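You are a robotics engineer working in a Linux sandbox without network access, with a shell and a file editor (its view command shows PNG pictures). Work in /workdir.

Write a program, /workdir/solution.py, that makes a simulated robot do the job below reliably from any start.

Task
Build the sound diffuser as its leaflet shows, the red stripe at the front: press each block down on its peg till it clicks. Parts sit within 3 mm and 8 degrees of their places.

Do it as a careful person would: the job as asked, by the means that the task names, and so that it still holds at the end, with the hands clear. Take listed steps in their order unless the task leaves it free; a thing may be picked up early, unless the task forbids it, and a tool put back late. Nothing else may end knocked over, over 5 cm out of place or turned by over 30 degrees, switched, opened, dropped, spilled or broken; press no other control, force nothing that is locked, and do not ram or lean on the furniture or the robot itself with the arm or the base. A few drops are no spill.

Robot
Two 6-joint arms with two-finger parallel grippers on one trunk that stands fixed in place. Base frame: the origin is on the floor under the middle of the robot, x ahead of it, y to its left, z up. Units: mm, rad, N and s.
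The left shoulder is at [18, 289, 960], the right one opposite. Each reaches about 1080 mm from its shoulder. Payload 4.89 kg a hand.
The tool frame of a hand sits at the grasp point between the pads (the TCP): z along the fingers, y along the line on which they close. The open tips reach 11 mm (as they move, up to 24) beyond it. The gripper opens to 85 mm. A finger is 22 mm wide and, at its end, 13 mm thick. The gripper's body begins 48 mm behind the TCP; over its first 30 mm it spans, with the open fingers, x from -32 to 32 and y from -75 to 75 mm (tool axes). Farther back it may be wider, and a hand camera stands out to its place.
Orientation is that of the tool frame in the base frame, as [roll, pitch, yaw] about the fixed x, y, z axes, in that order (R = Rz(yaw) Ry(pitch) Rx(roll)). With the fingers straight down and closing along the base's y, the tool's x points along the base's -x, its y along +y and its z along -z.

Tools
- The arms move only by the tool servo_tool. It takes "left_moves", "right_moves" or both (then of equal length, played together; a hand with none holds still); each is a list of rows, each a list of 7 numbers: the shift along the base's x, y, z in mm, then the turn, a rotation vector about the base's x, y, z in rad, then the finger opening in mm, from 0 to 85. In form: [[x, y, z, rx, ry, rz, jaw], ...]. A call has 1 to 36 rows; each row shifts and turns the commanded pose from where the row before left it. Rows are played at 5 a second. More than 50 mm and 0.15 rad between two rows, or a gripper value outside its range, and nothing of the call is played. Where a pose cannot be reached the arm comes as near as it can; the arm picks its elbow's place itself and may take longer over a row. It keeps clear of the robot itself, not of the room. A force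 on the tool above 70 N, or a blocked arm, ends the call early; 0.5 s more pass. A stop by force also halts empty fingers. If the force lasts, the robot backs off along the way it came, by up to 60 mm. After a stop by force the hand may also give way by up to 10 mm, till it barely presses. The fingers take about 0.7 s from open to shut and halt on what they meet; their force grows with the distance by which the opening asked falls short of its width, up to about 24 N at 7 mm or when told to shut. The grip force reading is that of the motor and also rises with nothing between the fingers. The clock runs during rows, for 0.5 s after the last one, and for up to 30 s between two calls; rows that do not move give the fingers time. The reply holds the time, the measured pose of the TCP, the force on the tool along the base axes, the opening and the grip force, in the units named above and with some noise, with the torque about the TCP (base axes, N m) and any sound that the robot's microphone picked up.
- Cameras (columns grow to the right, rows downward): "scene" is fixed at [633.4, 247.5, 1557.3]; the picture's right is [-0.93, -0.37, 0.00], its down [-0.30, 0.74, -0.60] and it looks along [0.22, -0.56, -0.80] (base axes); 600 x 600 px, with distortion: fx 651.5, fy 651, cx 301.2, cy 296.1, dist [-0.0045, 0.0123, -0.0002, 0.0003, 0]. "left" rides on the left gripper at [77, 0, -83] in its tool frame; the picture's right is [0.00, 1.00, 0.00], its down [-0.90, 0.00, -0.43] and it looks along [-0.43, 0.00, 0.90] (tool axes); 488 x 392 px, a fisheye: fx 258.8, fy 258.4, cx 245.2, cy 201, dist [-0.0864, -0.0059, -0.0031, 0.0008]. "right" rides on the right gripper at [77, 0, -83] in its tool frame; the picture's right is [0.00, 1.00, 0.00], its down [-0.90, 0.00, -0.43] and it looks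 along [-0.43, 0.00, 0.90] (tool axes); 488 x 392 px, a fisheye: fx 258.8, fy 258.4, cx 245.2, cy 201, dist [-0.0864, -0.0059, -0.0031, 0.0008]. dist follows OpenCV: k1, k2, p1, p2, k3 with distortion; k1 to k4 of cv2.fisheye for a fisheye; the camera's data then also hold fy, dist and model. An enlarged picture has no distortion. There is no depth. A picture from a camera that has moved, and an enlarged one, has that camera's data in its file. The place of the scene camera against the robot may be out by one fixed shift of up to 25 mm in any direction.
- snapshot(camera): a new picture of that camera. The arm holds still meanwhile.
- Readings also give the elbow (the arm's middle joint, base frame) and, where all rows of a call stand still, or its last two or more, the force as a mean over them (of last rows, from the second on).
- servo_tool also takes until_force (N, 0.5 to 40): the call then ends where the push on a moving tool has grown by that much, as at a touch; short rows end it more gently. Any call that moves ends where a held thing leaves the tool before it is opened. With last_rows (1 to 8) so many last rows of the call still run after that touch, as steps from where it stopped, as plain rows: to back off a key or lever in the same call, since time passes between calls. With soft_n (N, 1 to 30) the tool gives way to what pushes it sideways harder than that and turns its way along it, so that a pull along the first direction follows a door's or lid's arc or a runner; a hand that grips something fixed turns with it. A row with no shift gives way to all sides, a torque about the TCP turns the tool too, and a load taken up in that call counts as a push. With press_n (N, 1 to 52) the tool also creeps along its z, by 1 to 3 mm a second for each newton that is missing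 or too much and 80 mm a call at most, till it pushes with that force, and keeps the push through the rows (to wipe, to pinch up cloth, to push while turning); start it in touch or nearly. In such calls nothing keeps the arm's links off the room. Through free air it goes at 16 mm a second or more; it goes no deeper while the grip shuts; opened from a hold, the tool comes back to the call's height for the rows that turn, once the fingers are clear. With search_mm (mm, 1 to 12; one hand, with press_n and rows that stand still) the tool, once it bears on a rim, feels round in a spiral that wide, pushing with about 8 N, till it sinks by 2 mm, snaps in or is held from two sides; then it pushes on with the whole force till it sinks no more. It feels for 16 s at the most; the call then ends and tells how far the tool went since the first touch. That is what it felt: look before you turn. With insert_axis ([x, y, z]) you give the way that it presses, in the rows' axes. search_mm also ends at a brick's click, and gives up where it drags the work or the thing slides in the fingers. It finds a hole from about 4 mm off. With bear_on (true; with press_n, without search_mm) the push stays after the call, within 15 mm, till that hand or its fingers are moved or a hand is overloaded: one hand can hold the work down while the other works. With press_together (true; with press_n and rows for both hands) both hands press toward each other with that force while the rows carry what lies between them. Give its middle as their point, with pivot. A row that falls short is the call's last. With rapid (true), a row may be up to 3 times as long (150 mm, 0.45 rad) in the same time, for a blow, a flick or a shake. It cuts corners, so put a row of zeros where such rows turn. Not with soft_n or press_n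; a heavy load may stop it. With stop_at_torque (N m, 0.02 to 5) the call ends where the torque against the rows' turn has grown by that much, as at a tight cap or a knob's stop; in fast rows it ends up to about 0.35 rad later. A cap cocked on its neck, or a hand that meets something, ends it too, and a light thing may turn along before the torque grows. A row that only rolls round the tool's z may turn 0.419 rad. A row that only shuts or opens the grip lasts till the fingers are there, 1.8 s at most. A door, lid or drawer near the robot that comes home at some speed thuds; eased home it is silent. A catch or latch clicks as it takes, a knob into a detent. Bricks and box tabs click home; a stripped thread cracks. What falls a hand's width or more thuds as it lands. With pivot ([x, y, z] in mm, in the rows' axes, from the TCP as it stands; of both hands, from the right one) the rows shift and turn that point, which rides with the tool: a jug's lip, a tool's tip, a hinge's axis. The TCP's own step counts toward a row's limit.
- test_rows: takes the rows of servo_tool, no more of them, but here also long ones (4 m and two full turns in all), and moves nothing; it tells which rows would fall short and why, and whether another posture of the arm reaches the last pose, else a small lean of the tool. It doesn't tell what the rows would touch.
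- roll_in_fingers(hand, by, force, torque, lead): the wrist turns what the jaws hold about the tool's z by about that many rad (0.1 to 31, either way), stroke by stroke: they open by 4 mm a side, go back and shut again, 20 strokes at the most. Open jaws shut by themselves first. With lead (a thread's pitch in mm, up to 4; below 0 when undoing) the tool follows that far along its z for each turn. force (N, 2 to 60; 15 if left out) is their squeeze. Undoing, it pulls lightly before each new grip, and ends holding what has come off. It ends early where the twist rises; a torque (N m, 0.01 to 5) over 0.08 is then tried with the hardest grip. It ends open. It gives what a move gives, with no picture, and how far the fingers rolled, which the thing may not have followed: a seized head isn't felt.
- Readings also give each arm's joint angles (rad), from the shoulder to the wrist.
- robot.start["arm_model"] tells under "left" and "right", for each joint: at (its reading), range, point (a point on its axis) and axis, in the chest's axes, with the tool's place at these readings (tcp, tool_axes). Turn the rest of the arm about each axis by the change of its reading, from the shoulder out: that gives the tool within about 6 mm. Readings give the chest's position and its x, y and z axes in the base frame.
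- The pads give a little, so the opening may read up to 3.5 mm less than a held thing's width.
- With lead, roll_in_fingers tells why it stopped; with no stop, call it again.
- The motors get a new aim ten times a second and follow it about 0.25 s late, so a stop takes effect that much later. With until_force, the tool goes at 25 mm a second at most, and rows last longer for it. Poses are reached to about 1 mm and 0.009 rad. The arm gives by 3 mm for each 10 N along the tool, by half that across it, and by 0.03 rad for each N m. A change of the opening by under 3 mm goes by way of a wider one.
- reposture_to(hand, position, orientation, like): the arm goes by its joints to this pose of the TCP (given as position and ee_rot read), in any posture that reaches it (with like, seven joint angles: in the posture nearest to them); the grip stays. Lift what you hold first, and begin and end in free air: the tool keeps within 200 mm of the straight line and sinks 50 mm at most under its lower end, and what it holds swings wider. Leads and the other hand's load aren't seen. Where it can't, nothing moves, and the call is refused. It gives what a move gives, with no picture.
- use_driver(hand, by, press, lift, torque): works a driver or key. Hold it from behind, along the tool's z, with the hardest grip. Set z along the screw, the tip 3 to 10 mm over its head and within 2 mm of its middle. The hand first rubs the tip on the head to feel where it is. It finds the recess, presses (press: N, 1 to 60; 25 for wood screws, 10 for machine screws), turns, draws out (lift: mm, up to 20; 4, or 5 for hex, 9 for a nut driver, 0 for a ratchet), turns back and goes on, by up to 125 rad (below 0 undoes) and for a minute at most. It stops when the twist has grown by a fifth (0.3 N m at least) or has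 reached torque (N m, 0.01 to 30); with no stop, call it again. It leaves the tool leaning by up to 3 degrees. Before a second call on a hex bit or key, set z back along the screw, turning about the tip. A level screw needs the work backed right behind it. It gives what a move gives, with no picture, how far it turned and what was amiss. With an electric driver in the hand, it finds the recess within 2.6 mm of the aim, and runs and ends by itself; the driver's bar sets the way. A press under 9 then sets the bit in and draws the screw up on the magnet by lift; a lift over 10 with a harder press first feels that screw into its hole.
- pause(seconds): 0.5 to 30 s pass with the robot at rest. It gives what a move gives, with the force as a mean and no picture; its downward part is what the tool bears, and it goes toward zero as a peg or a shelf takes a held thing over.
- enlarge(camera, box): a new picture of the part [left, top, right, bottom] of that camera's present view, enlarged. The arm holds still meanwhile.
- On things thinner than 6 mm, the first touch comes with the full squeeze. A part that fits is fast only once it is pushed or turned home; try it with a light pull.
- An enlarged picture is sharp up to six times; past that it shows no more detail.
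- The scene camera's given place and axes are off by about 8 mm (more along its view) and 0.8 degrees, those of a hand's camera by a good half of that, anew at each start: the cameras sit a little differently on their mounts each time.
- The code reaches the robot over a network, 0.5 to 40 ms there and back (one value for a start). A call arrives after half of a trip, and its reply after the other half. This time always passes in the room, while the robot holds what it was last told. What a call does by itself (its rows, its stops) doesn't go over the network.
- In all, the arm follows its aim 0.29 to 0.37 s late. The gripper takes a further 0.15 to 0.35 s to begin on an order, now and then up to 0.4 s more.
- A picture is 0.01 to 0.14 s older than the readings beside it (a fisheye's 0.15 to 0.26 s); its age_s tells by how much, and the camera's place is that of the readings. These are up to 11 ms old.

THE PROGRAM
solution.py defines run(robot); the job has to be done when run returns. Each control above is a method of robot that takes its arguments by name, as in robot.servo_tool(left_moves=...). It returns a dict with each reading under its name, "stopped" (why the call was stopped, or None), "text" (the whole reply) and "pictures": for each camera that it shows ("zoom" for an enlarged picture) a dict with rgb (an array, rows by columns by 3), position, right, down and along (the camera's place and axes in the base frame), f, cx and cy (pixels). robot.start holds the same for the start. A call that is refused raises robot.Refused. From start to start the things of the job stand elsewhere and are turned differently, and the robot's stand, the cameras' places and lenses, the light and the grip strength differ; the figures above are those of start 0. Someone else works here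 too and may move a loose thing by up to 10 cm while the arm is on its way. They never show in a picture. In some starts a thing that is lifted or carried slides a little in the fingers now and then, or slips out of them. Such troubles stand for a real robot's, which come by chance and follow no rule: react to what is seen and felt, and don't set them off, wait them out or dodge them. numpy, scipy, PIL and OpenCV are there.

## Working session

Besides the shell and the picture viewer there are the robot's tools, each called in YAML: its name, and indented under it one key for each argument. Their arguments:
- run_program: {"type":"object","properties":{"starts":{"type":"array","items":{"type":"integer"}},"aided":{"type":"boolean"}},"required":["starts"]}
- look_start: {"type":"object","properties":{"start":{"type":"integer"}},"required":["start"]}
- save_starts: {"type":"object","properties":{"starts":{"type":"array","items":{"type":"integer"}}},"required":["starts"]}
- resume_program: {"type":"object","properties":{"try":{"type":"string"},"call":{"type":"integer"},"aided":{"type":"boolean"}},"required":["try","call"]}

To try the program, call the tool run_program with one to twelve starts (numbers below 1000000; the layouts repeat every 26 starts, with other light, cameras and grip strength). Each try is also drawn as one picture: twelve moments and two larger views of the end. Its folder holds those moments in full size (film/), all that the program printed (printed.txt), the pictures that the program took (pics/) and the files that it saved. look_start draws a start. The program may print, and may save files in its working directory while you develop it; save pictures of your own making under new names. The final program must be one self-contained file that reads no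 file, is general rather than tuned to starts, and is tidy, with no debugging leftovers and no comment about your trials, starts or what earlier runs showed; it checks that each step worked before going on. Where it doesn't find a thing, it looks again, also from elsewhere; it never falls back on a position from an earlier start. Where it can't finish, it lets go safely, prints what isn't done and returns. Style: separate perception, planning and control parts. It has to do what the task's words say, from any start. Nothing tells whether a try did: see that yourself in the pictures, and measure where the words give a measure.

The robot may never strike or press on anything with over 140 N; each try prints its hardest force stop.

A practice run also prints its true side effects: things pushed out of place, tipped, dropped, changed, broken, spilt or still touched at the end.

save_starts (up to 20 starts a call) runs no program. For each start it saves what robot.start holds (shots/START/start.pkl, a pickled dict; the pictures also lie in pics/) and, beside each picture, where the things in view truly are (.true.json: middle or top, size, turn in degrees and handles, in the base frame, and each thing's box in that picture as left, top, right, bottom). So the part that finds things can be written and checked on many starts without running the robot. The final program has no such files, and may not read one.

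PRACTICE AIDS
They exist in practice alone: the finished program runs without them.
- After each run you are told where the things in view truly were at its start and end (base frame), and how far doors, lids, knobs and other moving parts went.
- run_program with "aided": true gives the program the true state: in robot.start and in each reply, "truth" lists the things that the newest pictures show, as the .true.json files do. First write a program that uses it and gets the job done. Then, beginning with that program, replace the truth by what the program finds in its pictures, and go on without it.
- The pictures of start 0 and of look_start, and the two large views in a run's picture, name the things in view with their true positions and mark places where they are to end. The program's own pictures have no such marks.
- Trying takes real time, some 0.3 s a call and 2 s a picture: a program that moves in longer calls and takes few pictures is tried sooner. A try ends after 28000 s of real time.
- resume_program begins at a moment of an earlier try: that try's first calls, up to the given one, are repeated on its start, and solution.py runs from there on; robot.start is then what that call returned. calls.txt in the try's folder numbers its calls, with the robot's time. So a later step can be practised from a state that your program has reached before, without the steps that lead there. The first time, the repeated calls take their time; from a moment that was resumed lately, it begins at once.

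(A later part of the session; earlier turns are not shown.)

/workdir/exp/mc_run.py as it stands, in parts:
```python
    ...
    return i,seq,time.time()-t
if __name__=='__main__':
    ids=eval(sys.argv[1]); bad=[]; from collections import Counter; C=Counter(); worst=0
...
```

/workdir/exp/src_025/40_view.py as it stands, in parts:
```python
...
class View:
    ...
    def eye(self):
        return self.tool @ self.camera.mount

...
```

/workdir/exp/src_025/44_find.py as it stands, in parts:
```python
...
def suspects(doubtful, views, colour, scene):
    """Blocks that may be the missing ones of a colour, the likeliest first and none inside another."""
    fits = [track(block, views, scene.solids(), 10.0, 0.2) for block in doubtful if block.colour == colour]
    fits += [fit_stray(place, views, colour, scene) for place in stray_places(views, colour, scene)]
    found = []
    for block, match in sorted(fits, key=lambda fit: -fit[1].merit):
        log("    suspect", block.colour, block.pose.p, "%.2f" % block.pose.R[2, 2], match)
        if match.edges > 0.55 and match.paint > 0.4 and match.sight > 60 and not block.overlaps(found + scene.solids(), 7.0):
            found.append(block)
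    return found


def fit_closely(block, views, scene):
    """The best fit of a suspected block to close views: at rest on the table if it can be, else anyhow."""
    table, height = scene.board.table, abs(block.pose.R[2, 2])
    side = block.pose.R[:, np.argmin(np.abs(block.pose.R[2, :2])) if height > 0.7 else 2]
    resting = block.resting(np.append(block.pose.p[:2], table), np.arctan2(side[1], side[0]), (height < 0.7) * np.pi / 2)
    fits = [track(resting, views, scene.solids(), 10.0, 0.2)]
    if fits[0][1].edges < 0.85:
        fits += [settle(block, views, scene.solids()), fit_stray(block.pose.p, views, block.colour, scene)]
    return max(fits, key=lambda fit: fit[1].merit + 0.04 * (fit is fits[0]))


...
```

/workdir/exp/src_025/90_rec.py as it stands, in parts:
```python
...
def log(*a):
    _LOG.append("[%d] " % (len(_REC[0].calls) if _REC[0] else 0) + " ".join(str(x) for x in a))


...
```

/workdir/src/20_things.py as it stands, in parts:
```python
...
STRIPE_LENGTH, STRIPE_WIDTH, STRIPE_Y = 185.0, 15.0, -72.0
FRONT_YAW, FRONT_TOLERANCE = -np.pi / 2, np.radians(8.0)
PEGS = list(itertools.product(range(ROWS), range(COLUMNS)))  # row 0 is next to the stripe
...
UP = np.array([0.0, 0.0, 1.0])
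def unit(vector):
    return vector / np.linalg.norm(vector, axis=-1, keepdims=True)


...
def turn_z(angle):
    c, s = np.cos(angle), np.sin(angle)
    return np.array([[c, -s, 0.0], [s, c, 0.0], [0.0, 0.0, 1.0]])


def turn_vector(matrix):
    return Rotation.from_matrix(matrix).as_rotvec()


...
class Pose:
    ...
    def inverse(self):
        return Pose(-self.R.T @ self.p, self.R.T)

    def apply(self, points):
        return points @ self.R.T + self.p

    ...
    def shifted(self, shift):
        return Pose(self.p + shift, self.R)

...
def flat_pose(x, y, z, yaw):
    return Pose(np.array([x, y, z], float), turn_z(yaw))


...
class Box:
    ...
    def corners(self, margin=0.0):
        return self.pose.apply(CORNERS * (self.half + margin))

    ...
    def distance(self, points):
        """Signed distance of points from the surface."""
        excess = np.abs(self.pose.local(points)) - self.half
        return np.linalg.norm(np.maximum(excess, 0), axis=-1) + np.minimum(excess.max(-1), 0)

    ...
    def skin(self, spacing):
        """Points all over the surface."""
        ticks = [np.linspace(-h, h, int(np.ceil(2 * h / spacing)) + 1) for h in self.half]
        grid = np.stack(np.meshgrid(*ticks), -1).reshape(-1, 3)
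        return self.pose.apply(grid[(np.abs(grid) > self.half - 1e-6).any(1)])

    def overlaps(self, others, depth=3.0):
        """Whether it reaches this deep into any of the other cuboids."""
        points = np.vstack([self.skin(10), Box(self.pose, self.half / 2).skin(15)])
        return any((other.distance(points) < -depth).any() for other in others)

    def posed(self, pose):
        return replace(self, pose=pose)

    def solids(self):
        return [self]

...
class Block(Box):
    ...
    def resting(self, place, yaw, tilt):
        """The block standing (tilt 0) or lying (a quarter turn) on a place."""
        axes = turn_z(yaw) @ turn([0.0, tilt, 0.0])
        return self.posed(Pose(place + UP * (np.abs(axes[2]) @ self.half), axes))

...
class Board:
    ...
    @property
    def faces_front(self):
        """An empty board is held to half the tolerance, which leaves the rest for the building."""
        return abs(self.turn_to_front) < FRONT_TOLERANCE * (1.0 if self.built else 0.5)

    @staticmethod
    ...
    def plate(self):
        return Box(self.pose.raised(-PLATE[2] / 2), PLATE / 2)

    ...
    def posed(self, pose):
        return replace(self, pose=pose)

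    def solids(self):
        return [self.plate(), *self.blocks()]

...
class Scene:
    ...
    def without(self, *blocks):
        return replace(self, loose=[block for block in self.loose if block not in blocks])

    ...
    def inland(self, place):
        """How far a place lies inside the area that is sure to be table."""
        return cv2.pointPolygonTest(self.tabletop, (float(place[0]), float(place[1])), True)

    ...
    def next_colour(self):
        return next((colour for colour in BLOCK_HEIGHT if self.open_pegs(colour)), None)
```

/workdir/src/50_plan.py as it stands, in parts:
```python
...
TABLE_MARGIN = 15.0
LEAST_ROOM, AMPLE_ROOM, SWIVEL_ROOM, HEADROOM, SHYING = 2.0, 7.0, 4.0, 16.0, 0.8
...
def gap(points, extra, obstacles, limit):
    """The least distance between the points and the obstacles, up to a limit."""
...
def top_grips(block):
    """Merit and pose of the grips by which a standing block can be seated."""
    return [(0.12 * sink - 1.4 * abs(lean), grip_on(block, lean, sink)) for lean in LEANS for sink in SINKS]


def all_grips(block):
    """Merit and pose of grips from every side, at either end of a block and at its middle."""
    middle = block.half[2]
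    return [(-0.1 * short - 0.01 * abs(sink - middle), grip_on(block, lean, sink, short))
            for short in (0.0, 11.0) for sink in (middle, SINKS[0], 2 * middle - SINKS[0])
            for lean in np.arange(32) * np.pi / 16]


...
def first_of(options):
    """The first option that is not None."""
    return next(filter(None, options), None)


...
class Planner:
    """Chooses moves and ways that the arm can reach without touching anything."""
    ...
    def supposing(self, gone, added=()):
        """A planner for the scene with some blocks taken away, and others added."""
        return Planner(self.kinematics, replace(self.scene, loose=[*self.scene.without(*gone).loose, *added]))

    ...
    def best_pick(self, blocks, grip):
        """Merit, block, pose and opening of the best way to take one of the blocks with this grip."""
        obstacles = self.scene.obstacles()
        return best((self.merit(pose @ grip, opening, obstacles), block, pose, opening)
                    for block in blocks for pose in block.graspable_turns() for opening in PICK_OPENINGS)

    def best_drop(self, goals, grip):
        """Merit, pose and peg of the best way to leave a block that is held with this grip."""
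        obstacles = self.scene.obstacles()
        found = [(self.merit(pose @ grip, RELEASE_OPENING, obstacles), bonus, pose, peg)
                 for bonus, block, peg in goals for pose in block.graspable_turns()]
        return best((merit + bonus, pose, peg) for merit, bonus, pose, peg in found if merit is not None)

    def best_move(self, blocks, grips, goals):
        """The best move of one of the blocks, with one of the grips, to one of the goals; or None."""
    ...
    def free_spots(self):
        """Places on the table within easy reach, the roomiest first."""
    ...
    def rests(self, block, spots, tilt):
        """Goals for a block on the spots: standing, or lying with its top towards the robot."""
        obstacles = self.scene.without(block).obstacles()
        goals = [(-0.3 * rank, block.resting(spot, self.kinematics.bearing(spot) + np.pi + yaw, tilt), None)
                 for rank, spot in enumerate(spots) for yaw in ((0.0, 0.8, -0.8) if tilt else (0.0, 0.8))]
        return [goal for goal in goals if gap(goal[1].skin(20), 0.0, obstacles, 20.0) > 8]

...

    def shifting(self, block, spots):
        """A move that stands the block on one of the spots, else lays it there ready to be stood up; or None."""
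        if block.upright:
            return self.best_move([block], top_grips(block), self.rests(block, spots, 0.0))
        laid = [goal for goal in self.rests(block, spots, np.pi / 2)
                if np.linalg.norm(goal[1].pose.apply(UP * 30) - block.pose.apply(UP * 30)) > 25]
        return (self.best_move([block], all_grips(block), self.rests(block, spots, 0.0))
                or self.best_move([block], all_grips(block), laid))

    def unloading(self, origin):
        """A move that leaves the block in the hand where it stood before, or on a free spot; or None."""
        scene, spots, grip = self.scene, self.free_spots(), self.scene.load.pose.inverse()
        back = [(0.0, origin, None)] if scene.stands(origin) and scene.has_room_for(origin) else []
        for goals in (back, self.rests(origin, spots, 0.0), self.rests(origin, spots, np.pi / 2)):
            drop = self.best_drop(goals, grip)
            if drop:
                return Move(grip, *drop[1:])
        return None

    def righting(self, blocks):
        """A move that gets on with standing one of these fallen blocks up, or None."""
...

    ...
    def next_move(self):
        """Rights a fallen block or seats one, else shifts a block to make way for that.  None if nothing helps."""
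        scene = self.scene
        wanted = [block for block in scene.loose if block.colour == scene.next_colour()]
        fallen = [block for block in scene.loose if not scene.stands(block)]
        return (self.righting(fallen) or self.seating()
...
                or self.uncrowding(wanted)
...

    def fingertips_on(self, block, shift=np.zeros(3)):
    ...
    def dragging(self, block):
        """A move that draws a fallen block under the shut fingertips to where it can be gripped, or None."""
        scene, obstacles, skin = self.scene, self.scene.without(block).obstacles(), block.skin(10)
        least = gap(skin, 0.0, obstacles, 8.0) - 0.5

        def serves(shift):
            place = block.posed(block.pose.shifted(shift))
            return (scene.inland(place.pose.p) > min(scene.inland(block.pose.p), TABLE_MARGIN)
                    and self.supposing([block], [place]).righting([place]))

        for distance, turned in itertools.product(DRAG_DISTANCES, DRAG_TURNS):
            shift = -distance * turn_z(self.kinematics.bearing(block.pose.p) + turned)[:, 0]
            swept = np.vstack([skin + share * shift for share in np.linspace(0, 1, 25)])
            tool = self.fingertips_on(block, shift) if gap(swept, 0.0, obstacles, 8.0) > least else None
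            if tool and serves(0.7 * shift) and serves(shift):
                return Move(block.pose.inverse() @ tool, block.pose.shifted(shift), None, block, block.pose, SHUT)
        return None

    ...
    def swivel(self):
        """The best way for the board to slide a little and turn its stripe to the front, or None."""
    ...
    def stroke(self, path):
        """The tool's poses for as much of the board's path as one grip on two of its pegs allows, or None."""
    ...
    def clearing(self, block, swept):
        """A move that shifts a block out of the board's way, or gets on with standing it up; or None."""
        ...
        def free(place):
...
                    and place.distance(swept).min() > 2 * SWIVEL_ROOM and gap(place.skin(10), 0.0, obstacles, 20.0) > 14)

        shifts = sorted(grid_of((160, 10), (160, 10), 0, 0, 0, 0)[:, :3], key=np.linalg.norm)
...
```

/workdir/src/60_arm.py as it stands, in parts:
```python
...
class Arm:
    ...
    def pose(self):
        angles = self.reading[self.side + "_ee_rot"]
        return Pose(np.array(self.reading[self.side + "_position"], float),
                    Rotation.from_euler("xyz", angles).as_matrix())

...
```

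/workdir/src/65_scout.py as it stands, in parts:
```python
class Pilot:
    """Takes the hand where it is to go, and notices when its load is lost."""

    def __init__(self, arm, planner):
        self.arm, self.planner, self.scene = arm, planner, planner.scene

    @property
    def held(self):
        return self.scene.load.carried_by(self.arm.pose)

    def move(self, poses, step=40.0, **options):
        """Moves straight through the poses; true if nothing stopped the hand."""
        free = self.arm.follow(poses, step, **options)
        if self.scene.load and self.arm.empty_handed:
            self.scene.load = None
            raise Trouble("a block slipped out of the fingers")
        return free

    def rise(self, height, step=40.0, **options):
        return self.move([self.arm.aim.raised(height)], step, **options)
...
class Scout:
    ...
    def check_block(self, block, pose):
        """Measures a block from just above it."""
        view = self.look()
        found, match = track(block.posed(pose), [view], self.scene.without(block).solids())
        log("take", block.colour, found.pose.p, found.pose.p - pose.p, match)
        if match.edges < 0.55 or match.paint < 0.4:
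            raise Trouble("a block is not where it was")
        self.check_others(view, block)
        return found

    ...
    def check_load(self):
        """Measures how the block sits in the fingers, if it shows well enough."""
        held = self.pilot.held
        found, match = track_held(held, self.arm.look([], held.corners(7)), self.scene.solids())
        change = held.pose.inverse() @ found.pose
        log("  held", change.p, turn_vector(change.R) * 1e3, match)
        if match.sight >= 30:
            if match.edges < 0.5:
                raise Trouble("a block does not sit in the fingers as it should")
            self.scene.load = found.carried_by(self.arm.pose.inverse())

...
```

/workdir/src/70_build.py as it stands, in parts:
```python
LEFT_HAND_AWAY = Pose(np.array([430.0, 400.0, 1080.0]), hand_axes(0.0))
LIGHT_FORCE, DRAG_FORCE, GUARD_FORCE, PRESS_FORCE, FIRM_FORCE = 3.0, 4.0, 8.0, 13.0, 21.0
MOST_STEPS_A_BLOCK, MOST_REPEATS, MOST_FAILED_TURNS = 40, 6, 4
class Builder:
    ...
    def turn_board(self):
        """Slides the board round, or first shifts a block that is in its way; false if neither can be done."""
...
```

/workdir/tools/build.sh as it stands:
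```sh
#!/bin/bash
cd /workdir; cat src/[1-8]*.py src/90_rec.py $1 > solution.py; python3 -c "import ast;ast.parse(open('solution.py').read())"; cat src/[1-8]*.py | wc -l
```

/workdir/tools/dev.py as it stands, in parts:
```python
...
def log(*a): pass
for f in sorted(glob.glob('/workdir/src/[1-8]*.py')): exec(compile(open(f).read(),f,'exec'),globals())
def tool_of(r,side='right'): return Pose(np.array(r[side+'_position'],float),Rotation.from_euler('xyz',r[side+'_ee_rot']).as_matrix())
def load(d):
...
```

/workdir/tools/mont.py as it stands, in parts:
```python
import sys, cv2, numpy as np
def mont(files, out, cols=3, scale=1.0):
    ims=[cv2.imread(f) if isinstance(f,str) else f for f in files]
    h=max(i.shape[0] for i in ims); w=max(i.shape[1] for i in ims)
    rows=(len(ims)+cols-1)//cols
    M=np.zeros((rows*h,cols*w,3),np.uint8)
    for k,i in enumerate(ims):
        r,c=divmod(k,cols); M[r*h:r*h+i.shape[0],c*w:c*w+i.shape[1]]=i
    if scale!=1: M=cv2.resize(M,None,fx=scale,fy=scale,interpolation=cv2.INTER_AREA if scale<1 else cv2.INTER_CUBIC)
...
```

```bash
cd /workdir && sed -i 's/= 3.0, 4.0, 8.0, 13.0, 21.0/= 3.0, 7.0, 8.0, 13.0, 21.0/' src/70_build.py && cat > exp/t30.py <<'E'
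exec(open('/workdir/tools/dev.py').read())
n,kin,sc,b=pickle.load(open('exp/mc_cases.pkl','rb'))[0]; sc.loose.append(b); P=Planner(kin,sc)
for k in range(4):
    print('spots',np.array(P.supposing([b]).free_spots())[:,:2].ravel())
    m=P.next_move(); sc.loose=sc.without(m.block).loose; b=m.block.posed(m.goal); sc.loose.append(b); print(b.pose.p,b.pose.R[:,2])
    spots=P.supposing([b]).free_spots(); goals=P.rests(b,spots,0.)
    for i,(bonus,g) in enumerate(all_grips(b)):
        pk=P.best_pick([b],g); dr=P.supposing([b]).best_drop(goals,g)
        if k==0 and (pk or dr): print('   ',g.p,g.R[:,2],bool(pk),bool(dr))
E
python3 exp/t30.py
```

```text
spots [ 768. -378.  924. -366.]
[ 924. -366.  760.] [-0.65 -0.76  0.  ]
    [ 0.    0.   12.13] [ 0.  0. -1.] False True
    [-2.37  0.   11.9 ] [ 0.2   0.   -0.98] False True
    [-11.9    0.     2.37] [ 0.98  0.   -0.2 ] True False
    [-12.13   0.     0.  ] [ 1.  0. -0.] True False
    [12.13  0.   -0.  ] [-1.  0.  0.] True False
    [ 2.37  0.   11.9 ] [-0.2   0.   -0.98] False True
    [ 0.    0.   16.13] [ 0.  0. -1.] False True
    [-2.37  0.   15.9 ] [ 0.2   0.   -0.98] False True
    [-4.64  0.   15.21] [ 0.38  0.   -0.92] False True
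    [-6.74  0.   14.09] [ 0.56  0.   -0.83] False True
    [-11.9    0.     6.37] [ 0.98  0.   -0.2 ] True False
    [-12.13   0.     4.  ] [ 1.  0. -0.] True False
    [12.13  0.    4.  ] [-1.  0.  0.] True False
    [ 8.58  0.   12.58] [-0.71  0.   -0.71] False True
    [ 6.74  0.   14.09] [-0.56  0.   -0.83] False True
    [ 4.64  0.   15.21] [-0.38  0.   -0.92] False True
    [ 2.37  0.   15.9 ] [-0.2   0.   -0.98] False True
    [-11.9   -0.    -1.63] [ 0.98  0.   -0.2 ] True False
    [-12.13  -0.    -4.  ] [ 1.  0. -0.] True False
    [12.13 -0.   -4.  ] [-1.  0.  0.] True False
    [ 0.    0.   23.13] [ 0.  0. -1.] False True
    [-4.51  0.   22.69] [ 0.2   0.   -0.98] False True
    [-8.85  0.   21.37] [ 0.38  0.   -0.92] False True
    [-12.85   0.    19.23] [ 0.56  0.   -0.83] False True
    [-22.69   0.     4.51] [ 0.98  0.   -0.2 ] True False
    [-23.13   0.     0.  ] [ 1.  0. -0.] True False
    [23.13  0.   -0.  ] [-1.  0.  0.] True False
    [16.36  0.   16.36] [-0.71  0.   -0.71] False True
    [12.85  0.   19.23] [-0.56  0.   -0.83] False True
    [ 8.85  0.   21.37] [-0.38  0.   -0.92] False True
    [ 4.51  0.   22.69] [-0.2   0.   -0.98] False True
    [ 0.    0.   27.13] [ 0.  0. -1.] False True
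    [-4.51  0.   26.69] [ 0.2   0.   -0.98] False True
    [-8.85  0.   25.37] [ 0.38  0.   -0.92] False True
    [-12.85   0.    23.23] [ 0.56  0.   -0.83] False True
    [-22.69   0.     8.51] [ 0.98  0.   -0.2 ] True False
    [-23.13   0.     4.  ] [ 1.  0. -0.] True False
    [23.13  0.    4.  ] [-1.  0.  0.] True False
    [19.23  0.   16.85] [-0.83  0.   -0.56] False True
    [16.36  0.   20.36] [-0.71  0.   -0.71] False True
    [12.85  0.   23.23] [-0.56  0.   -0.83] False True
    [ 8.85  0.   25.37] [-0.38  0.   -0.92] False True
    [ 4.51  0.   26.69] [-0.2   0.   -0.98] False True
    [-0.   -0.   19.13] [ 0.  0. -1.] False True
    [-4.51 -0.   18.69] [ 0.2   0.   -0.98] False True
    [-8.85 -0.   17.37] [ 0.38  0.   -0.92] False True
    [-12.85  -0.    15.23] [ 0.56  0.   -0.83] False True
    [-22.69  -0.     0.51] [ 0.98  0.   -0.2 ] True False
    [-23.13  -0.    -4.  ] [ 1.  0. -0.] True False
    [23.13 -0.   -4.  ] [-1.  0.  0.] True False
    [16.36 -0.   12.36] [-0.71  0.   -0.71] False True
    [12.85 -0.   15.23] [-0.56  0.   -0.83] False True
    [ 8.85 -0.   17.37] [-0.38  0.   -0.92] False True
    [ 4.51 -0.   18.69] [-0.2   0.   -0.98] False True
spots [ 768. -378.  924. -366.]
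[ 768. -378.  760.] [-0.74  0.67  0.  ]
spots [ 768. -378.  924. -366.]
[ 924. -366.  760.] [-0.65 -0.76  0.  ]
spots [ 768. -378.  924. -366.]
[ 768. -378.  760.] [-0.74  0.67  0.  ]
```

```bash
cd /workdir && python3 - <<'E'
P='src/50_plan.py'
s=open(P).read()
i,j=s.index("    def shifting(self"),s.index("    def unloading(")
s=s[:i]+'''    def standing(self, block, spots):
        """A move that stands the block on one of the spots, or None."""
        grips = top_grips(block) if block.upright else all_grips(block)
        return self.best_move([block], grips, self.rests(block, spots, 0.0))

    def laying(self, block, spots):
        """A move that lays a fallen block on one of the spots, such that it can be stood up from there; or None."""
        grips = [(bonus, grip) for bonus, grip in all_grips(block) if self.best_pick([block], grip)]
        for bonus, place, _ in self.rests(block, spots, np.pi / 2):
            elsewhere = np.linalg.norm(place.pose.apply(UP * 30) - block.pose.apply(UP * 30)) > 25
            move = elsewhere and self.best_move([block], grips, [(bonus, place, None)])
            if move and self.supposing([block], [place]).standing(place, spots):
                return move
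        return None

    def shifting(self, block, spots):
        return self.standing(block, spots) or (None if block.upright else self.laying(block, spots))

'''+s[j:]
open(P,'w').write(s)
E
grep -n "making_way\|shifting(" src/*.py | cut -c1-150
export OMP_NUM_THREADS=1 OPENBLAS_NUM_THREADS=1; time python3 exp/mc_run.py "[0,92, 108, 120, 148, 188, 192, 198, 314, 332, 404, 428, 434, 560]"
```

```text
src/50_plan.py:209:    def shifting(self, block, spots):
src/50_plan.py:224:        return first_of(self.shifting(block, self.supposing([block]).free_spots()) for block in blocks)
src/50_plan.py:233:    def making_way(self, block, gone=()):
src/50_plan.py:236:            move = self.shifting(block, [spot])
src/50_plan.py:252:        return first_of(self.making_way(block, in_way) for block in reversed(in_way))
src/50_plan.py:260:                or first_of(self.making_way(block) for block in wanted if scene.stands(block))
0 of 14 [] [('DLU', 11), ('DU', 2), ('LU', 1)] worst 72
real	3m44.610s
user	6m49.745s
sys	0m0.238s
```

```bash
cd /workdir && cat > exp/mc_hard.py <<'E'
exec(open('/workdir/tools/dev.py').read())
cases=pickle.load(open('exp/mc_cases.pkl','rb'))[:628]; rng=np.random.default_rng(2)
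for n,kin,sc,b in cases[1:628:3]:
    tilt=rng.choice([np.pi/2,0,np.pi],p=[.7,.15,.15]); b2=b.resting(np.append(b.pose.p[:2],740.),rng.uniform(-3.14,3.14),tilt)
    if b2.overlaps(sc.solids(),0.): b2=b
    targets=[sc.board.plate()]+sc.fixtures; target=min(targets,key=lambda t:t.distance(b2.pose.p)*rng.uniform(.5,1.5))
    g=np.array([target.distance(b2.pose.p+e)-target.distance(b2.pose.p-e) for e in np.eye(3)])*[1,1,0]; d=-unit(g+1e-9)
    for _ in range(120):
        nxt=b2.posed(b2.pose.shifted(d))
        if gap(nxt.skin(5),0.,sc.solids(),5.)<0.5: break
        b2=nxt
    cases.append((n,kin,sc,b2))
pickle.dump(cases,open('exp/mc_cases.pkl','wb')); print(len(cases))
E
export OMP_NUM_THREADS=1 OPENBLAS_NUM_THREADS=1; python3 exp/mc_hard.py && rm -rf /tmp/mc && mkdir -p /tmp/mc && cp -r src /tmp/mc/ && nohup python3 exp/mc_run.py "range(628,len(cases))" > exp/mc_hard.txt 2>&1 &
sleep 60; cat /workdir/exp/mc_hard.txt
```

```text
837
```

```bash
cd /workdir && cat > tools/final.py <<'E'
import ast,glob,re,sys,collections
text=''.join(open(f).read() for f in sorted(glob.glob('/workdir/src/[1-8]*.py')))
drop=set()
for node in ast.walk(ast.parse(text)):
    if isinstance(node,ast.Expr):
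        v=node.value.body if isinstance(node.value,ast.IfExp) else node.value
        if isinstance(v,ast.Call) and getattr(v.func,'id','')=='log': drop|=set(range(node.lineno,node.end_lineno+1))
text='\n'.join(l for i,l in enumerate(text.split('\n'),1) if i not in drop).rstrip()+'\n'
text=re.sub(r'\n+(# ={20,}\n# [A-Z])',r'\n\n\n\1',text)
text=re.sub(r'\n+(class |def |@dataclass|@lru_cache)',r'\n\n\n\1',text); text=re.sub(r'(@dataclass.*|@lru_cache)\n+',r'\1\n',text)
tree=ast.parse(text); out=sys.argv[1] if len(sys.argv)>1 else '/workdir/view/final.py'; open(out,'w').write(text)
words=collections.Counter(re.findall(r'[A-Za-z_]\w*',text)); defined=[]
for node in ast.walk(tree):
    if isinstance(node,(ast.FunctionDef,ast.ClassDef)): defined.append(node.name)
    if isinstance(node,ast.Name) and isinstance(node.ctx,ast.Store): defined.append(node.id)
    if isinstance(node,ast.alias): defined.append(node.asname or node.name)
    if isinstance(node,ast.Attribute) and isinstance(node.ctx,ast.Store): defined.append(node.attr)
print('once only:',sorted({n for n in defined if words[n]==1}))
for f in ast.walk(tree):
    if isinstance(f,ast.FunctionDef):
        st={n.id for n in ast.walk(f) if isinstance(n,ast.Name) and isinstance(n.ctx,ast.Store)}|{a.arg for a in f.args.args}; ld={n.id for n in ast.walk(f) if isinstance(n,ast.Name) and isinstance(n.ctx,ast.Load)}
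        if st-ld-{'_','self','cls'}: print('unused in',f.name,st-ld-{'_','self','cls'})
import builtins
known=set(defined)|set(dir(builtins))|{a.arg for n in ast.walk(tree) if isinstance(n,ast.arguments) for a in n.args+n.kwonlyargs+[x for x in (n.vararg,n.kwarg) if x]}|{n.name for n in ast.walk(tree) if isinstance(n,ast.ExceptHandler)}
print('undefined:',{n.id for n in ast.walk(tree) if isinstance(n,ast.Name)}-known)
for i,l in enumerate(text.split('\n'),1):
    if len(l)>120: print(i,len(l),l.strip()[:70])
print(text.count('\n'),'lines')
E
python3 tools/final.py; cat exp/mc_hard.txt
```

```text
once only: ['__matmul__', 'run']
unused in check_load {'change'}
undefined: set()
1035 125 if match.edges > 0.55 and match.paint > 0.4 and match.sight > 60 and n
1044 121 resting = block.resting(np.append(block.pose.p[:2], table), np.arctan2
1440 121 and place.distance(swept).min() > 2 * SWIVEL_ROOM and gap(place.skin(1
2041 lines
```

```bash
cd /workdir && python3 - <<'E'
def sub(f,a,b):
    s=open(f).read(); assert s.count(a)==1,(f,a,s.count(a)); open(f,'w').write(s.replace(a,b))
F='src/44_find.py'
sub(F,'''        if match.edges > 0.55 and match.paint > 0.4 and match.sight > 60 and not block.overlaps(found + scene.solids(), 7.0):
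''','''        if match.plausible and match.sight > 60 and not block.overlaps(found + scene.solids(), 7.0):
''')
sub('src/42_fit.py','''    @property
    def sure(self):''','''    @property
    def plausible(self):
        return self.edges > 0.55 and self.paint > 0.4

    @property
    def sure(self):''')
sub('src/65_scout.py',"if match.edges < 0.55 or match.paint < 0.4:","if not match.plausible:")
sub(F,'''    table, height = scene.board.table, abs(block.pose.R[2, 2])
    side = block.pose.R[:, np.argmin(np.abs(block.pose.R[2, :2])) if height > 0.7 else 2]
    resting = block.resting(np.append(block.pose.p[:2], table), np.arctan2(side[1], side[0]), (height < 0.7) * np.pi / 2)
''','''    place, lying = np.append(block.pose.p[:2], scene.board.table), abs(block.pose.R[2, 2]) < 0.7
    level = block.pose.R[:, 2 if lying else np.argmin(np.abs(block.pose.R[2, :2]))]
    resting = block.resting(place, np.arctan2(level[1], level[0]), np.pi / 2 if lying else 0.0)
''')
sub('src/50_plan.py','''            return (scene.inland(place.pose.p) > TABLE_MARGIN
                    and place.distance(swept).min() > 2 * SWIVEL_ROOM and gap(place.skin(10), 0.0, obstacles, 20.0) > 14)
''','''            return (scene.inland(place.pose.p) > TABLE_MARGIN and place.distance(swept).min() > 2 * SWIVEL_ROOM
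                    and gap(place.skin(10), 0.0, obstacles, 20.0) > 14)
''')
sub('src/65_scout.py','''        change = held.pose.inverse() @ found.pose
        log("  held", change.p, turn_vector(change.R) * 1e3, match)
''','''        log("  held", (held.pose.inverse() @ found.pose).p, turn_vector(held.pose.R.T @ found.pose.R) * 1e3, match)
''')
E
python3 tools/final.py; sed -n '/^class Builder/,$p' view/final.py; cat exp/mc_hard.txt
```

```text
once only: ['__matmul__', 'run']
undefined: set()
2044 lines
class Builder:
    """Does the job step by step, and checks each step."""

    def __init__(self, robot):
        self.robot, self.arm, self.scene = robot, Arm(robot, "right"), Scene()
        self.planner = Planner(self.arm.kinematics, self.scene)
        self.pilot = Pilot(self.arm, self.planner)
        self.scout = Scout(self.pilot)
        self.origin = None  # the last block that was gripped, as it was before that
        self.in_doubt = False  # whether things may have moved since they were last seen
        self.failed_turns = 0  # how often in a row a step in turning the board has failed
        self.pops_heeded = 0
        self.finished = False

    @property
    def fast(self):
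        """How many blocks are fast on their pegs, by what has been heard."""
        return self.arm.clicks - self.arm.pops

    def take(self, move):
        """Grips a loose block."""
        arm, scene = self.arm, self.scene
        arm.jaw = move.opening
        self.pilot.go(backed_off(move.start @ move.grip))
        block = self.scout.check_block(move.block, move.start)
        self.grip(block.pose @ move.grip, BLOCK_WIDTH)
        scene.loose = scene.without(move.block).loose
        scene.load, self.origin = block.carried_by(arm.pose.inverse()), block
        self.scout.check_load()

    def grip(self, tool, width):
        """Comes down to a pose from above it and closes the fingers on what is there."""
        arm, entry, opening = self.arm, backed_off(tool), self.arm.jaw
        arm.home_in(entry.raised(self.height_over(entry)), 1)
        lowered = arm.aim.raised(-self.height_over(entry))
        if not self.pilot.move([lowered, lowered.shifted(tool.p - entry.p)], 5.0, until_force=GUARD_FORCE):
            raise Trouble("the hand met something on its way down")
        arm.home_in(tool, 2)
        arm.set_jaw(SHUT)
        if abs(arm.opening - width) > 4:
            arm.set_jaw(opening)
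            raise Trouble("the fingers did not close on what they were to grip")

    def height_over(self, tool):
        return self.arm.pose.p[2] - tool.p[2]

    def seat(self, move):
        """Carries the block to its peg, clicks it on and lets go."""
        scene, on_board = self.scene, self.scene.board.pose.inverse() @ move.goal

        def seated():
            return scene.board.pose @ on_board @ scene.load.pose.inverse()

        self.pilot.go(seated())
        self.measure(8.0)
        for _ in range(4):
            above = seated().raised(self.planner.passage(move.peg)[0][2] + 4)
            level = max(self.arm.aim.p[2], above.p[2])
            self.make_sure_of_room(seated())
            poses = [pose.raised(level - pose.p[2]) for pose in (self.arm.aim, above)] + [above]
            if not self.pilot.move(poses, 5.0, until_force=PRESS_FORCE):
                raise Trouble("the hand met something over the board")
            self.measure(5.0)
            self.make_sure_of_room(seated())
            if self.click(seated(), self.planner.passage(move.peg)):
                scene.board.built[move.peg], scene.load = scene.load.colour, None
                self.pilot.rise(-1.2, settle=False)
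                return self.let_go()
        raise Trouble("a block does not click onto its peg")

    def measure(self, reach):
        self.scout.check_load()
        self.scout.check_board(reach)

    def make_sure_of_room(self, tool):
        room = self.planner.room(tool, RELEASE_OPENING, self.scene.obstacles())
        if room < 0.3 or not self.arm.kinematics.reaches(tool, -0.6):
            raise Trouble("the block has shifted too far in the fingers")

    def thread(self, seated, passage):
        """Lowers the block between its neighbours and onto its peg; true if it went on."""
        arm, pilot, clicks = self.arm, self.pilot, self.arm.clicks
        arm.home_in(seated.shifted(passage[0]))
        poses = [arm.aim.shifted(shift - passage[0]) for shift in passage[1:]]
        if poses and not pilot.move(poses, 3.0, until_force=PRESS_FORCE):
            return False
        for _ in range(3):
            free = pilot.rise(5.0 - self.height_over(seated), 1.2, until_force=PRESS_FORCE)
            if self.height_over(seated) < 8.0 or arm.clicks > clicks:
                return True
            if not free:
                break
            pilot.move([arm.aim.raised(7.0), arm.aim.shifted(arm.force * [0.25, 0.25, 0.0] + UP * 7.0)], 5.0)
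        return False

    def click(self, seated, passage):
        """Brings the block onto its peg and presses it down; true if it was heard to click."""
        arm, clicks = self.arm, self.arm.clicks
        if self.thread(seated, passage):
            for force in (PRESS_FORCE, FIRM_FORCE):
                if arm.clicks == clicks:
                    self.pilot.rise(-0.5 * force - self.height_over(seated), 1.2, until_force=force)
        return arm.clicks > clicks

    def let_go(self, opening=RELEASE_OPENING):
        self.arm.set_jaw(opening)
        self.scene.load = None
        self.pilot.get_clear()

    def set_down(self, move):
        """Carries the block to a place on the table and leaves it there."""
        pilot, scene = self.pilot, self.scene
        pilot.go(move.goal @ scene.load.pose.inverse())
        try:
            self.scout.check_load()
        except Trouble as trouble:
            print(f"Setting it down by feel: {trouble}.")
        tool = move.goal @ scene.load.pose.inverse()
        scene.loose.append(scene.load.posed(move.goal))
        pilot.move([tool.raised(self.height_over(tool)), tool.raised(6.0)], 5.0, until_force=GUARD_FORCE)
        if self.height_over(tool) > 14:
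            raise Trouble("something is in the way of setting a block down")
        self.leave(16.0)

    def leave(self, depth):
        """Lowers the load till it rests on something, and lets go."""
        self.in_doubt = True
        self.pilot.rise(-depth, 1.2, settle=False, until_force=LIGHT_FORCE)
        self.let_go()

    def unload(self):
        """Gets the block in the hand back onto the table."""
        move = self.planner.unloading(self.origin)
        if move:
            self.set_down(move)
        else:
            self.pilot.try_to_go(self.origin.pose @ self.scene.load.pose.inverse())
            self.leave(self.pilot.held.bottom - self.scene.board.table + 10)

    def touch(self, tool, force):
        """Comes down on a block's top with the shut fingertips, till they press with this force."""
        near = tool.raised(12.0)
        if self.pilot.move([tool.raised(self.height_over(tool)), near], 5.0, until_force=force):
            self.pilot.rise(-16.0 - 0.5 * force, 1.5, until_force=force)

    def press_on(self, block):
        """Presses a block down with the shut fingertips; true if that made it click."""
        tool, clicks = self.planner.fingertips_on(block), self.arm.clicks
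        if tool:
            self.arm.jaw = SHUT
            self.pilot.go(tool)
            self.touch(tool, FIRM_FORCE)
            self.pilot.get_clear()
        return self.arm.clicks > clicks

    def drag(self, move):
        """Draws a block over the table under the shut fingertips."""
        arm = self.arm
        arm.jaw = SHUT
        self.pilot.go(move.start @ move.grip)
        tool = self.scout.check_block(move.block, move.start).pose @ move.grip
        self.touch(tool, LIGHT_FORCE)
        if abs(self.height_over(tool)) > 8:
            raise Trouble("the fingertips did not meet the block's top")
        self.in_doubt = True
        end = arm.aim.shifted(move.goal.p - move.start.p)
        arm.follow([end], 4.0, settle=False, press_n=DRAG_FORCE, insert_axis=[0.0, 0.0, -1.0])
        arm.aim = arm.pose
        self.pilot.get_clear()

    def make(self, move):
        self.scene.tried += [move.start @ move.grip, move.goal @ move.grip]
        if move.opening == SHUT:
            self.drag(move)
        elif move.peg:
            self.take(move)
            self.seat(move)
        else:
            self.take(move)
            self.set_down(move)
        self.scene.tried = []

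    def turn_board(self):
        """Slides the board round, or first shifts a block that is in its way; false if neither can be done."""
        planner, swivel = self.planner, self.planner.swivel()
        if not swivel or self.failed_turns == MOST_FAILED_TURNS:
            return False
        move = first_of(planner.clearing(block, swivel.swept) for block in swivel.in_way)
        tools = None if swivel.in_way else planner.stroke(swivel.path)
        self.failed_turns += 1
        if move:
            self.make(move)
        elif tools:
            self.slide_board(tools)
        self.failed_turns = 0
        return bool(move or tools)

    def slide_board(self, tools):
        """Grips two pegs in the first of these poses, and takes the board along through the others."""
        arm, scene, planned = self.arm, self.scene, self.scene.board.pose
        arm.jaw = HANDLE_OPENING
        self.pilot.go(backed_off(tools[0]))
        self.scout.check_board(8.0)
        self.scout.check_others(self.scout.look())
        tools = [scene.board.pose @ planned.inverse() @ tool for tool in tools]
        self.grip(tools[0], PITCH + PEG_WIDTH)
        start, offset = arm.pose, tools[0].inverse() @ arm.aim
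        free = self.pilot.move([tool @ offset for tool in tools[1:]], until_force=GUARD_FORCE)
        moved = arm.pose @ start.inverse() @ scene.board.pose
        scene.board = scene.board.posed(flat_pose(*moved.p[:2], planned.p[2], moved.yaw))
        self.let_go(HANDLE_OPENING)
        if not free:
            raise Trouble("the board met something as it was turned")
        self.scout.check_board(12.0)

    def add_block(self):
        """Seats the next block, or shifts one so that this can be done."""
        move = self.planner.next_move()
        if not move:
            raise Trouble(f"no {self.scene.next_colour()} block can be brought to its peg")
        self.make(move)

    def secure(self):
        """Presses on the seated blocks, the newest first, till as many are fast as are seated."""
        self.pops_heeded = self.arm.pops
        for block in reversed(self.scene.board.blocks()):
            if self.fast < self.scene.seated:
                self.press_on(block)

    def inspect(self):
        """Makes sure that every block sits on its peg and is fast there."""
        self.scout.check_work()
        self.secure()
        if self.fast < len(PEGS):
            raise Trouble("a block has popped loose on its peg")
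        self.finished = True

    def advance(self):
        """Does the step that is due."""
        if not self.scene.next_colour():
            self.inspect()
        elif self.arm.pops > self.pops_heeded:
            self.secure()
        elif self.scene.board.faces_front or not self.turn_board():
            self.add_block()

    def review(self):
        """Looks at everything anew, and presses home a block that has slid onto its own peg."""
        scene = self.scene
        if scene.load:
            self.unload()
        self.pilot.get_clear()
        self.scout.take_stock()
        for block in scene.loose:
            peg = scene.peg_under(block)
            if peg and (self.press_on(block) or self.fast > scene.seated):
                scene.board.built[peg], scene.loose = block.colour, scene.without(block).loose
        self.in_doubt = False

    def pursue(self, step, reached):
        """Repeats a step till a goal is reached, looking again after each trouble, for as long as that gets it on."""
        steps, troubles, record = 0, [], 0
        while self.in_doubt or not reached():
            try:
                self.review() if self.in_doubt else step()
            except Trouble as trouble:
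                self.in_doubt = bool(self.scene.pattern)
                troubles.append(str(trouble))
                if troubles.count(str(trouble)) == MOST_REPEATS:
                    raise
                print(f"Looking again: {trouble}.")
            steps += 1
            if self.scene.seated > record:
                steps, troubles, record = 0, [], self.scene.seated
            elif steps > MOST_STEPS_A_BLOCK:
                raise Trouble("the work is getting nowhere")

    def withdraw(self):
        """Leaves whatever is in the fingers on the table, and takes the hand up."""
        with suppress(Trouble):
            if self.scene.load:
                self.unload()
        with suppress(Trouble):
            if self.scene.load:
                self.leave(self.pilot.held.bottom - self.scene.board.table + 10)
            self.pilot.get_clear()

    def build(self):
        scene = self.scene
        try:
            Arm(self.robot, "left").follow([LEFT_HAND_AWAY], settle=False)
            self.pursue(self.scout.explore, lambda: scene.pattern)
            self.pursue(self.advance, lambda: self.finished)
            if not scene.board.faces_front:
                raise Trouble("the red stripe does not face the robot")
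            print("Done: all blocks sit on their pegs as the leaflet shows, with the red stripe at the front.")
        except Trouble as trouble:
            print(f"Not done: {trouble}. {scene.seated} of {len(PEGS)} blocks are on their pegs.")
        self.withdraw()


def run(robot):
    Builder(robot).build()
```

```bash
sleep 570; cat /workdir/exp/mc_hard.txt
```

```text
668 layout 4 brown [1065.  -13.] r 1084 axis.radial -0.00 fix 1 board 128 loose 200 F 6s
```

```bash
sleep 575; cat /workdir/exp/mc_hard.txt
```

```text
668 layout 4 brown [1065.  -13.] r 1084 axis.radial -0.00 fix 1 board 128 loose 200 F 6s
752 layout 15 orange [770.  84.] r 871 axis.radial 0.00 fix 1 board 178 loose 37 .F 6s
```

```bash
sleep 575; cat /workdir/exp/mc_hard.txt
```

```text
668 layout 4 brown [1065.  -13.] r 1084 axis.radial -0.00 fix 1 board 128 loose 200 F 6s
752 layout 15 orange [770.  84.] r 871 axis.radial 0.00 fix 1 board 178 loose 37 .F 6s
```

```bash
sleep 400; cd /workdir; cat exp/mc_hard.txt; pgrep -f mc_run | wc -l; python3 - <<'E'
exec(open('/workdir/tools/dev.py').read())
C=pickle.load(open('exp/mc_cases.pkl','rb'))
for i in (668,752): print(i,C[i][3].pose.R[:,2])
E
```

```text
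668 layout 4 brown [1065.  -13.] r 1084 axis.radial -0.00 fix 1 board 128 loose 200 F 6s
752 layout 15 orange [770.  84.] r 871 axis.radial 0.00 fix 1 board 178 loose 37 .F 6s
3
668 [-0. -0. -1.]
752 [0. 0. 1.]
```

```bash
cd /workdir && python3 - <<'E'
def sub(f,a,b):
    s=open(f).read(); assert s.count(a)==1,(f,a,s.count(a)); open(f,'w').write(s.replace(a,b))
P='src/50_plan.py'
sub(P,'''                or first_of(self.dragging(block) for block in fallen if np.abs(block.pose.R[2]).max() > 0.9))
''','''                or first_of(self.dragging(block) for block in scene.loose
                            if (block in fallen or block in wanted) and block.level and not self.righting([block])))
''')
sub(P,"A move that draws a fallen block under","A move that draws a block under")
sub('src/20_things.py','''    @property
    def upright(self):''','''    @property
    def level(self):
        """Whether one of its faces looks up, more or less."""
        return np.abs(self.pose.R[2]).max() > 0.9

    @property
    def upright(self):''')
E
cat > exp/mc_moved.py <<'E'
exec(open('/workdir/tools/dev.py').read())
import copy
from multiprocessing import Pool
cases=pickle.load(open('exp/mc_cases.pkl','rb'))[:628]
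def make(i):
    rng=np.random.default_rng(i); n,kin,sc,b=cases[i]; sc=copy.deepcopy(sc)
    for _ in range(500):
        a=rng.uniform(0,6.3); shift=rng.uniform(50,100)*turn_z(a)[:,0]; board=sc.board.posed(sc.board.pose.shifted(shift)@flat_pose(0,0,0,rng.uniform(-.3,.3)))
        if gap(board.plate().skin(8),0.,sc.loose+sc.fixtures,20.)>5 and board.plate().corners()[:,0].min()>580 and board.plate().corners()[:,1].min()>-640: break
    else: board=sc.board
    sc.board=board
    for _ in range(500):
        blk=b.resting(np.append(b.pose.p[:2]+rng.normal(0,50,2),740.),rng.uniform(-3,3),0.)
        if gap(blk.skin(8),0.,sc.solids(),20.)>5 and np.linalg.norm((blk.pose.p-kin.base)[:2])<1030: break
    sc.loose.append(blk); return n,kin,sc
def play(i):
    n,kin,sc=make(i); P=Planner(kin,sc); seq=''; t=time.time()
    for k in range(30):
        if not sc.next_colour(): break
        m=None
        if not sc.board.faces_front:
            sw=P.swivel()
            if sw:
                m=first_of(P.clearing(b,sw.swept) for b in sw.in_way); T=None if sw.in_way else P.stroke(sw.path)
                if T: sc.board=sc.board.posed(T[-1]@T[0].inverse()@sc.board.pose); seq+='T'; continue
                if m: seq+='c'
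        m=m or P.next_move()
        if not m: seq+='F'; break
        sc.loose=sc.without(m.block).loose
        if m.peg: sc.board.built[m.peg]=m.block.colour; seq+='.'
        else: sc.loose.append(m.block.posed(m.goal)); seq+='D' if m.opening==0 else 's'
    else: seq+='F(loop)'
    return i,n,seq,sc,time.time()-t
if __name__=='__main__':
    ids=eval(sys.argv[1]); from collections import Counter; C=Counter()
    with Pool(2) as pool:
        for i,n,seq,sc,t in pool.imap_unordered(play,ids):
            C[seq.replace('.','')+('' if sc.board.faces_front else '/askew')]+=1
            if 'F' in seq: print(i,'layout',n,seq,sc.seated,sc.board.pose.p[:2],'%.0f'%np.degrees(sc.board.pose.yaw),'%.0fs'%t,flush=True)
    print(C.most_common())
E
sleep 300; cat exp/mc_hard.txt; pgrep -f mc_run | wc -l
```

```text
668 layout 4 brown [1065.  -13.] r 1084 axis.radial -0.00 fix 1 board 128 loose 200 F 6s
752 layout 15 orange [770.  84.] r 871 axis.radial 0.00 fix 1 board 178 loose 37 .F 6s
2 of 209 [668, 752] [('LU', 99), ('U', 38), ('', 26), ('sLU', 16), ('DLU', 9), ('DU', 9), ('sU', 5), ('LUs', 2), ('F', 2), ('ssLU', 2), ('s', 1)] worst 506
0
```

```bash
cd /workdir && export OMP_NUM_THREADS=1 OPENBLAS_NUM_THREADS=1; python3 exp/mc_run.py "[668,752]"; nohup python3 exp/mc_moved.py "range(0,628,5)" > exp/mc_moved.txt 2>&1 &
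sleep 500; cat /workdir/exp/mc_moved.txt
```

```text
668 layout 4 brown [1065.  -13.] r 1084 axis.radial -0.00 fix 1 board 128 loose 200 F 6s
1 of 2 [668] [('F', 1), ('D', 1)] worst 8
[('', 54), ('/askew', 38), ('T', 29), ('Ts', 2), ('s/askew', 1), ('csT', 1), ('Tss', 1)]
```

```bash
sleep 575; cat /workdir/exp/mc_moved.txt
```

```text
[('', 54), ('/askew', 38), ('T', 29), ('Ts', 2), ('s/askew', 1), ('csT', 1), ('Tss', 1)]
```

```bash
sleep 575; cat /workdir/exp/mc_moved.txt; pgrep -f mc_moved | wc -l
```

```text
[('', 54), ('/askew', 38), ('T', 29), ('Ts', 2), ('s/askew', 1), ('csT', 1), ('Tss', 1)]
0
```

```bash
cd /workdir && python3 - <<'E'
def sub(f,a,b):
    s=open(f).read(); assert s.count(a)==1,(f,a,s.count(a)); open(f,'w').write(s.replace(a,b))
T='src/20_things.py'
sub(T,"FRONT_YAW, FRONT_TOLERANCE = -np.pi / 2, np.radians(8.0)","FRONT_YAW, FRONT_TOLERANCE, FRONT_LIMIT = np.radians([-90.0, 8.0, 30.0])")
sub(T,'''    def faces_front(self):
        """An empty board is held to half the tolerance, which leaves the rest for the building."""
        return abs(self.turn_to_front) < FRONT_TOLERANCE * (1.0 if self.built else 0.5)
''','''    def askew(self):
        """Whether it needs turning.  An empty board is held to half the tolerance."""
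        return abs(self.turn_to_front) > FRONT_TOLERANCE * (1.0 if self.built else 0.5)
''')
B='src/70_build.py'
sub(B,"elif self.scene.board.faces_front or not self.turn_board():","elif not (self.scene.board.askew and self.turn_board()):")
sub(B,"if not scene.board.faces_front:","if abs(scene.board.turn_to_front) > FRONT_LIMIT:")
E
sed -i 's/sc.board.faces_front/(not sc.board.askew)/g' exp/mc_*.py exp/t18.py; python3 tools/final.py; tools/build.sh exp/x6.py
```

```text
once only: ['__matmul__', 'run']
undefined: set()
2050 lines
2077
```

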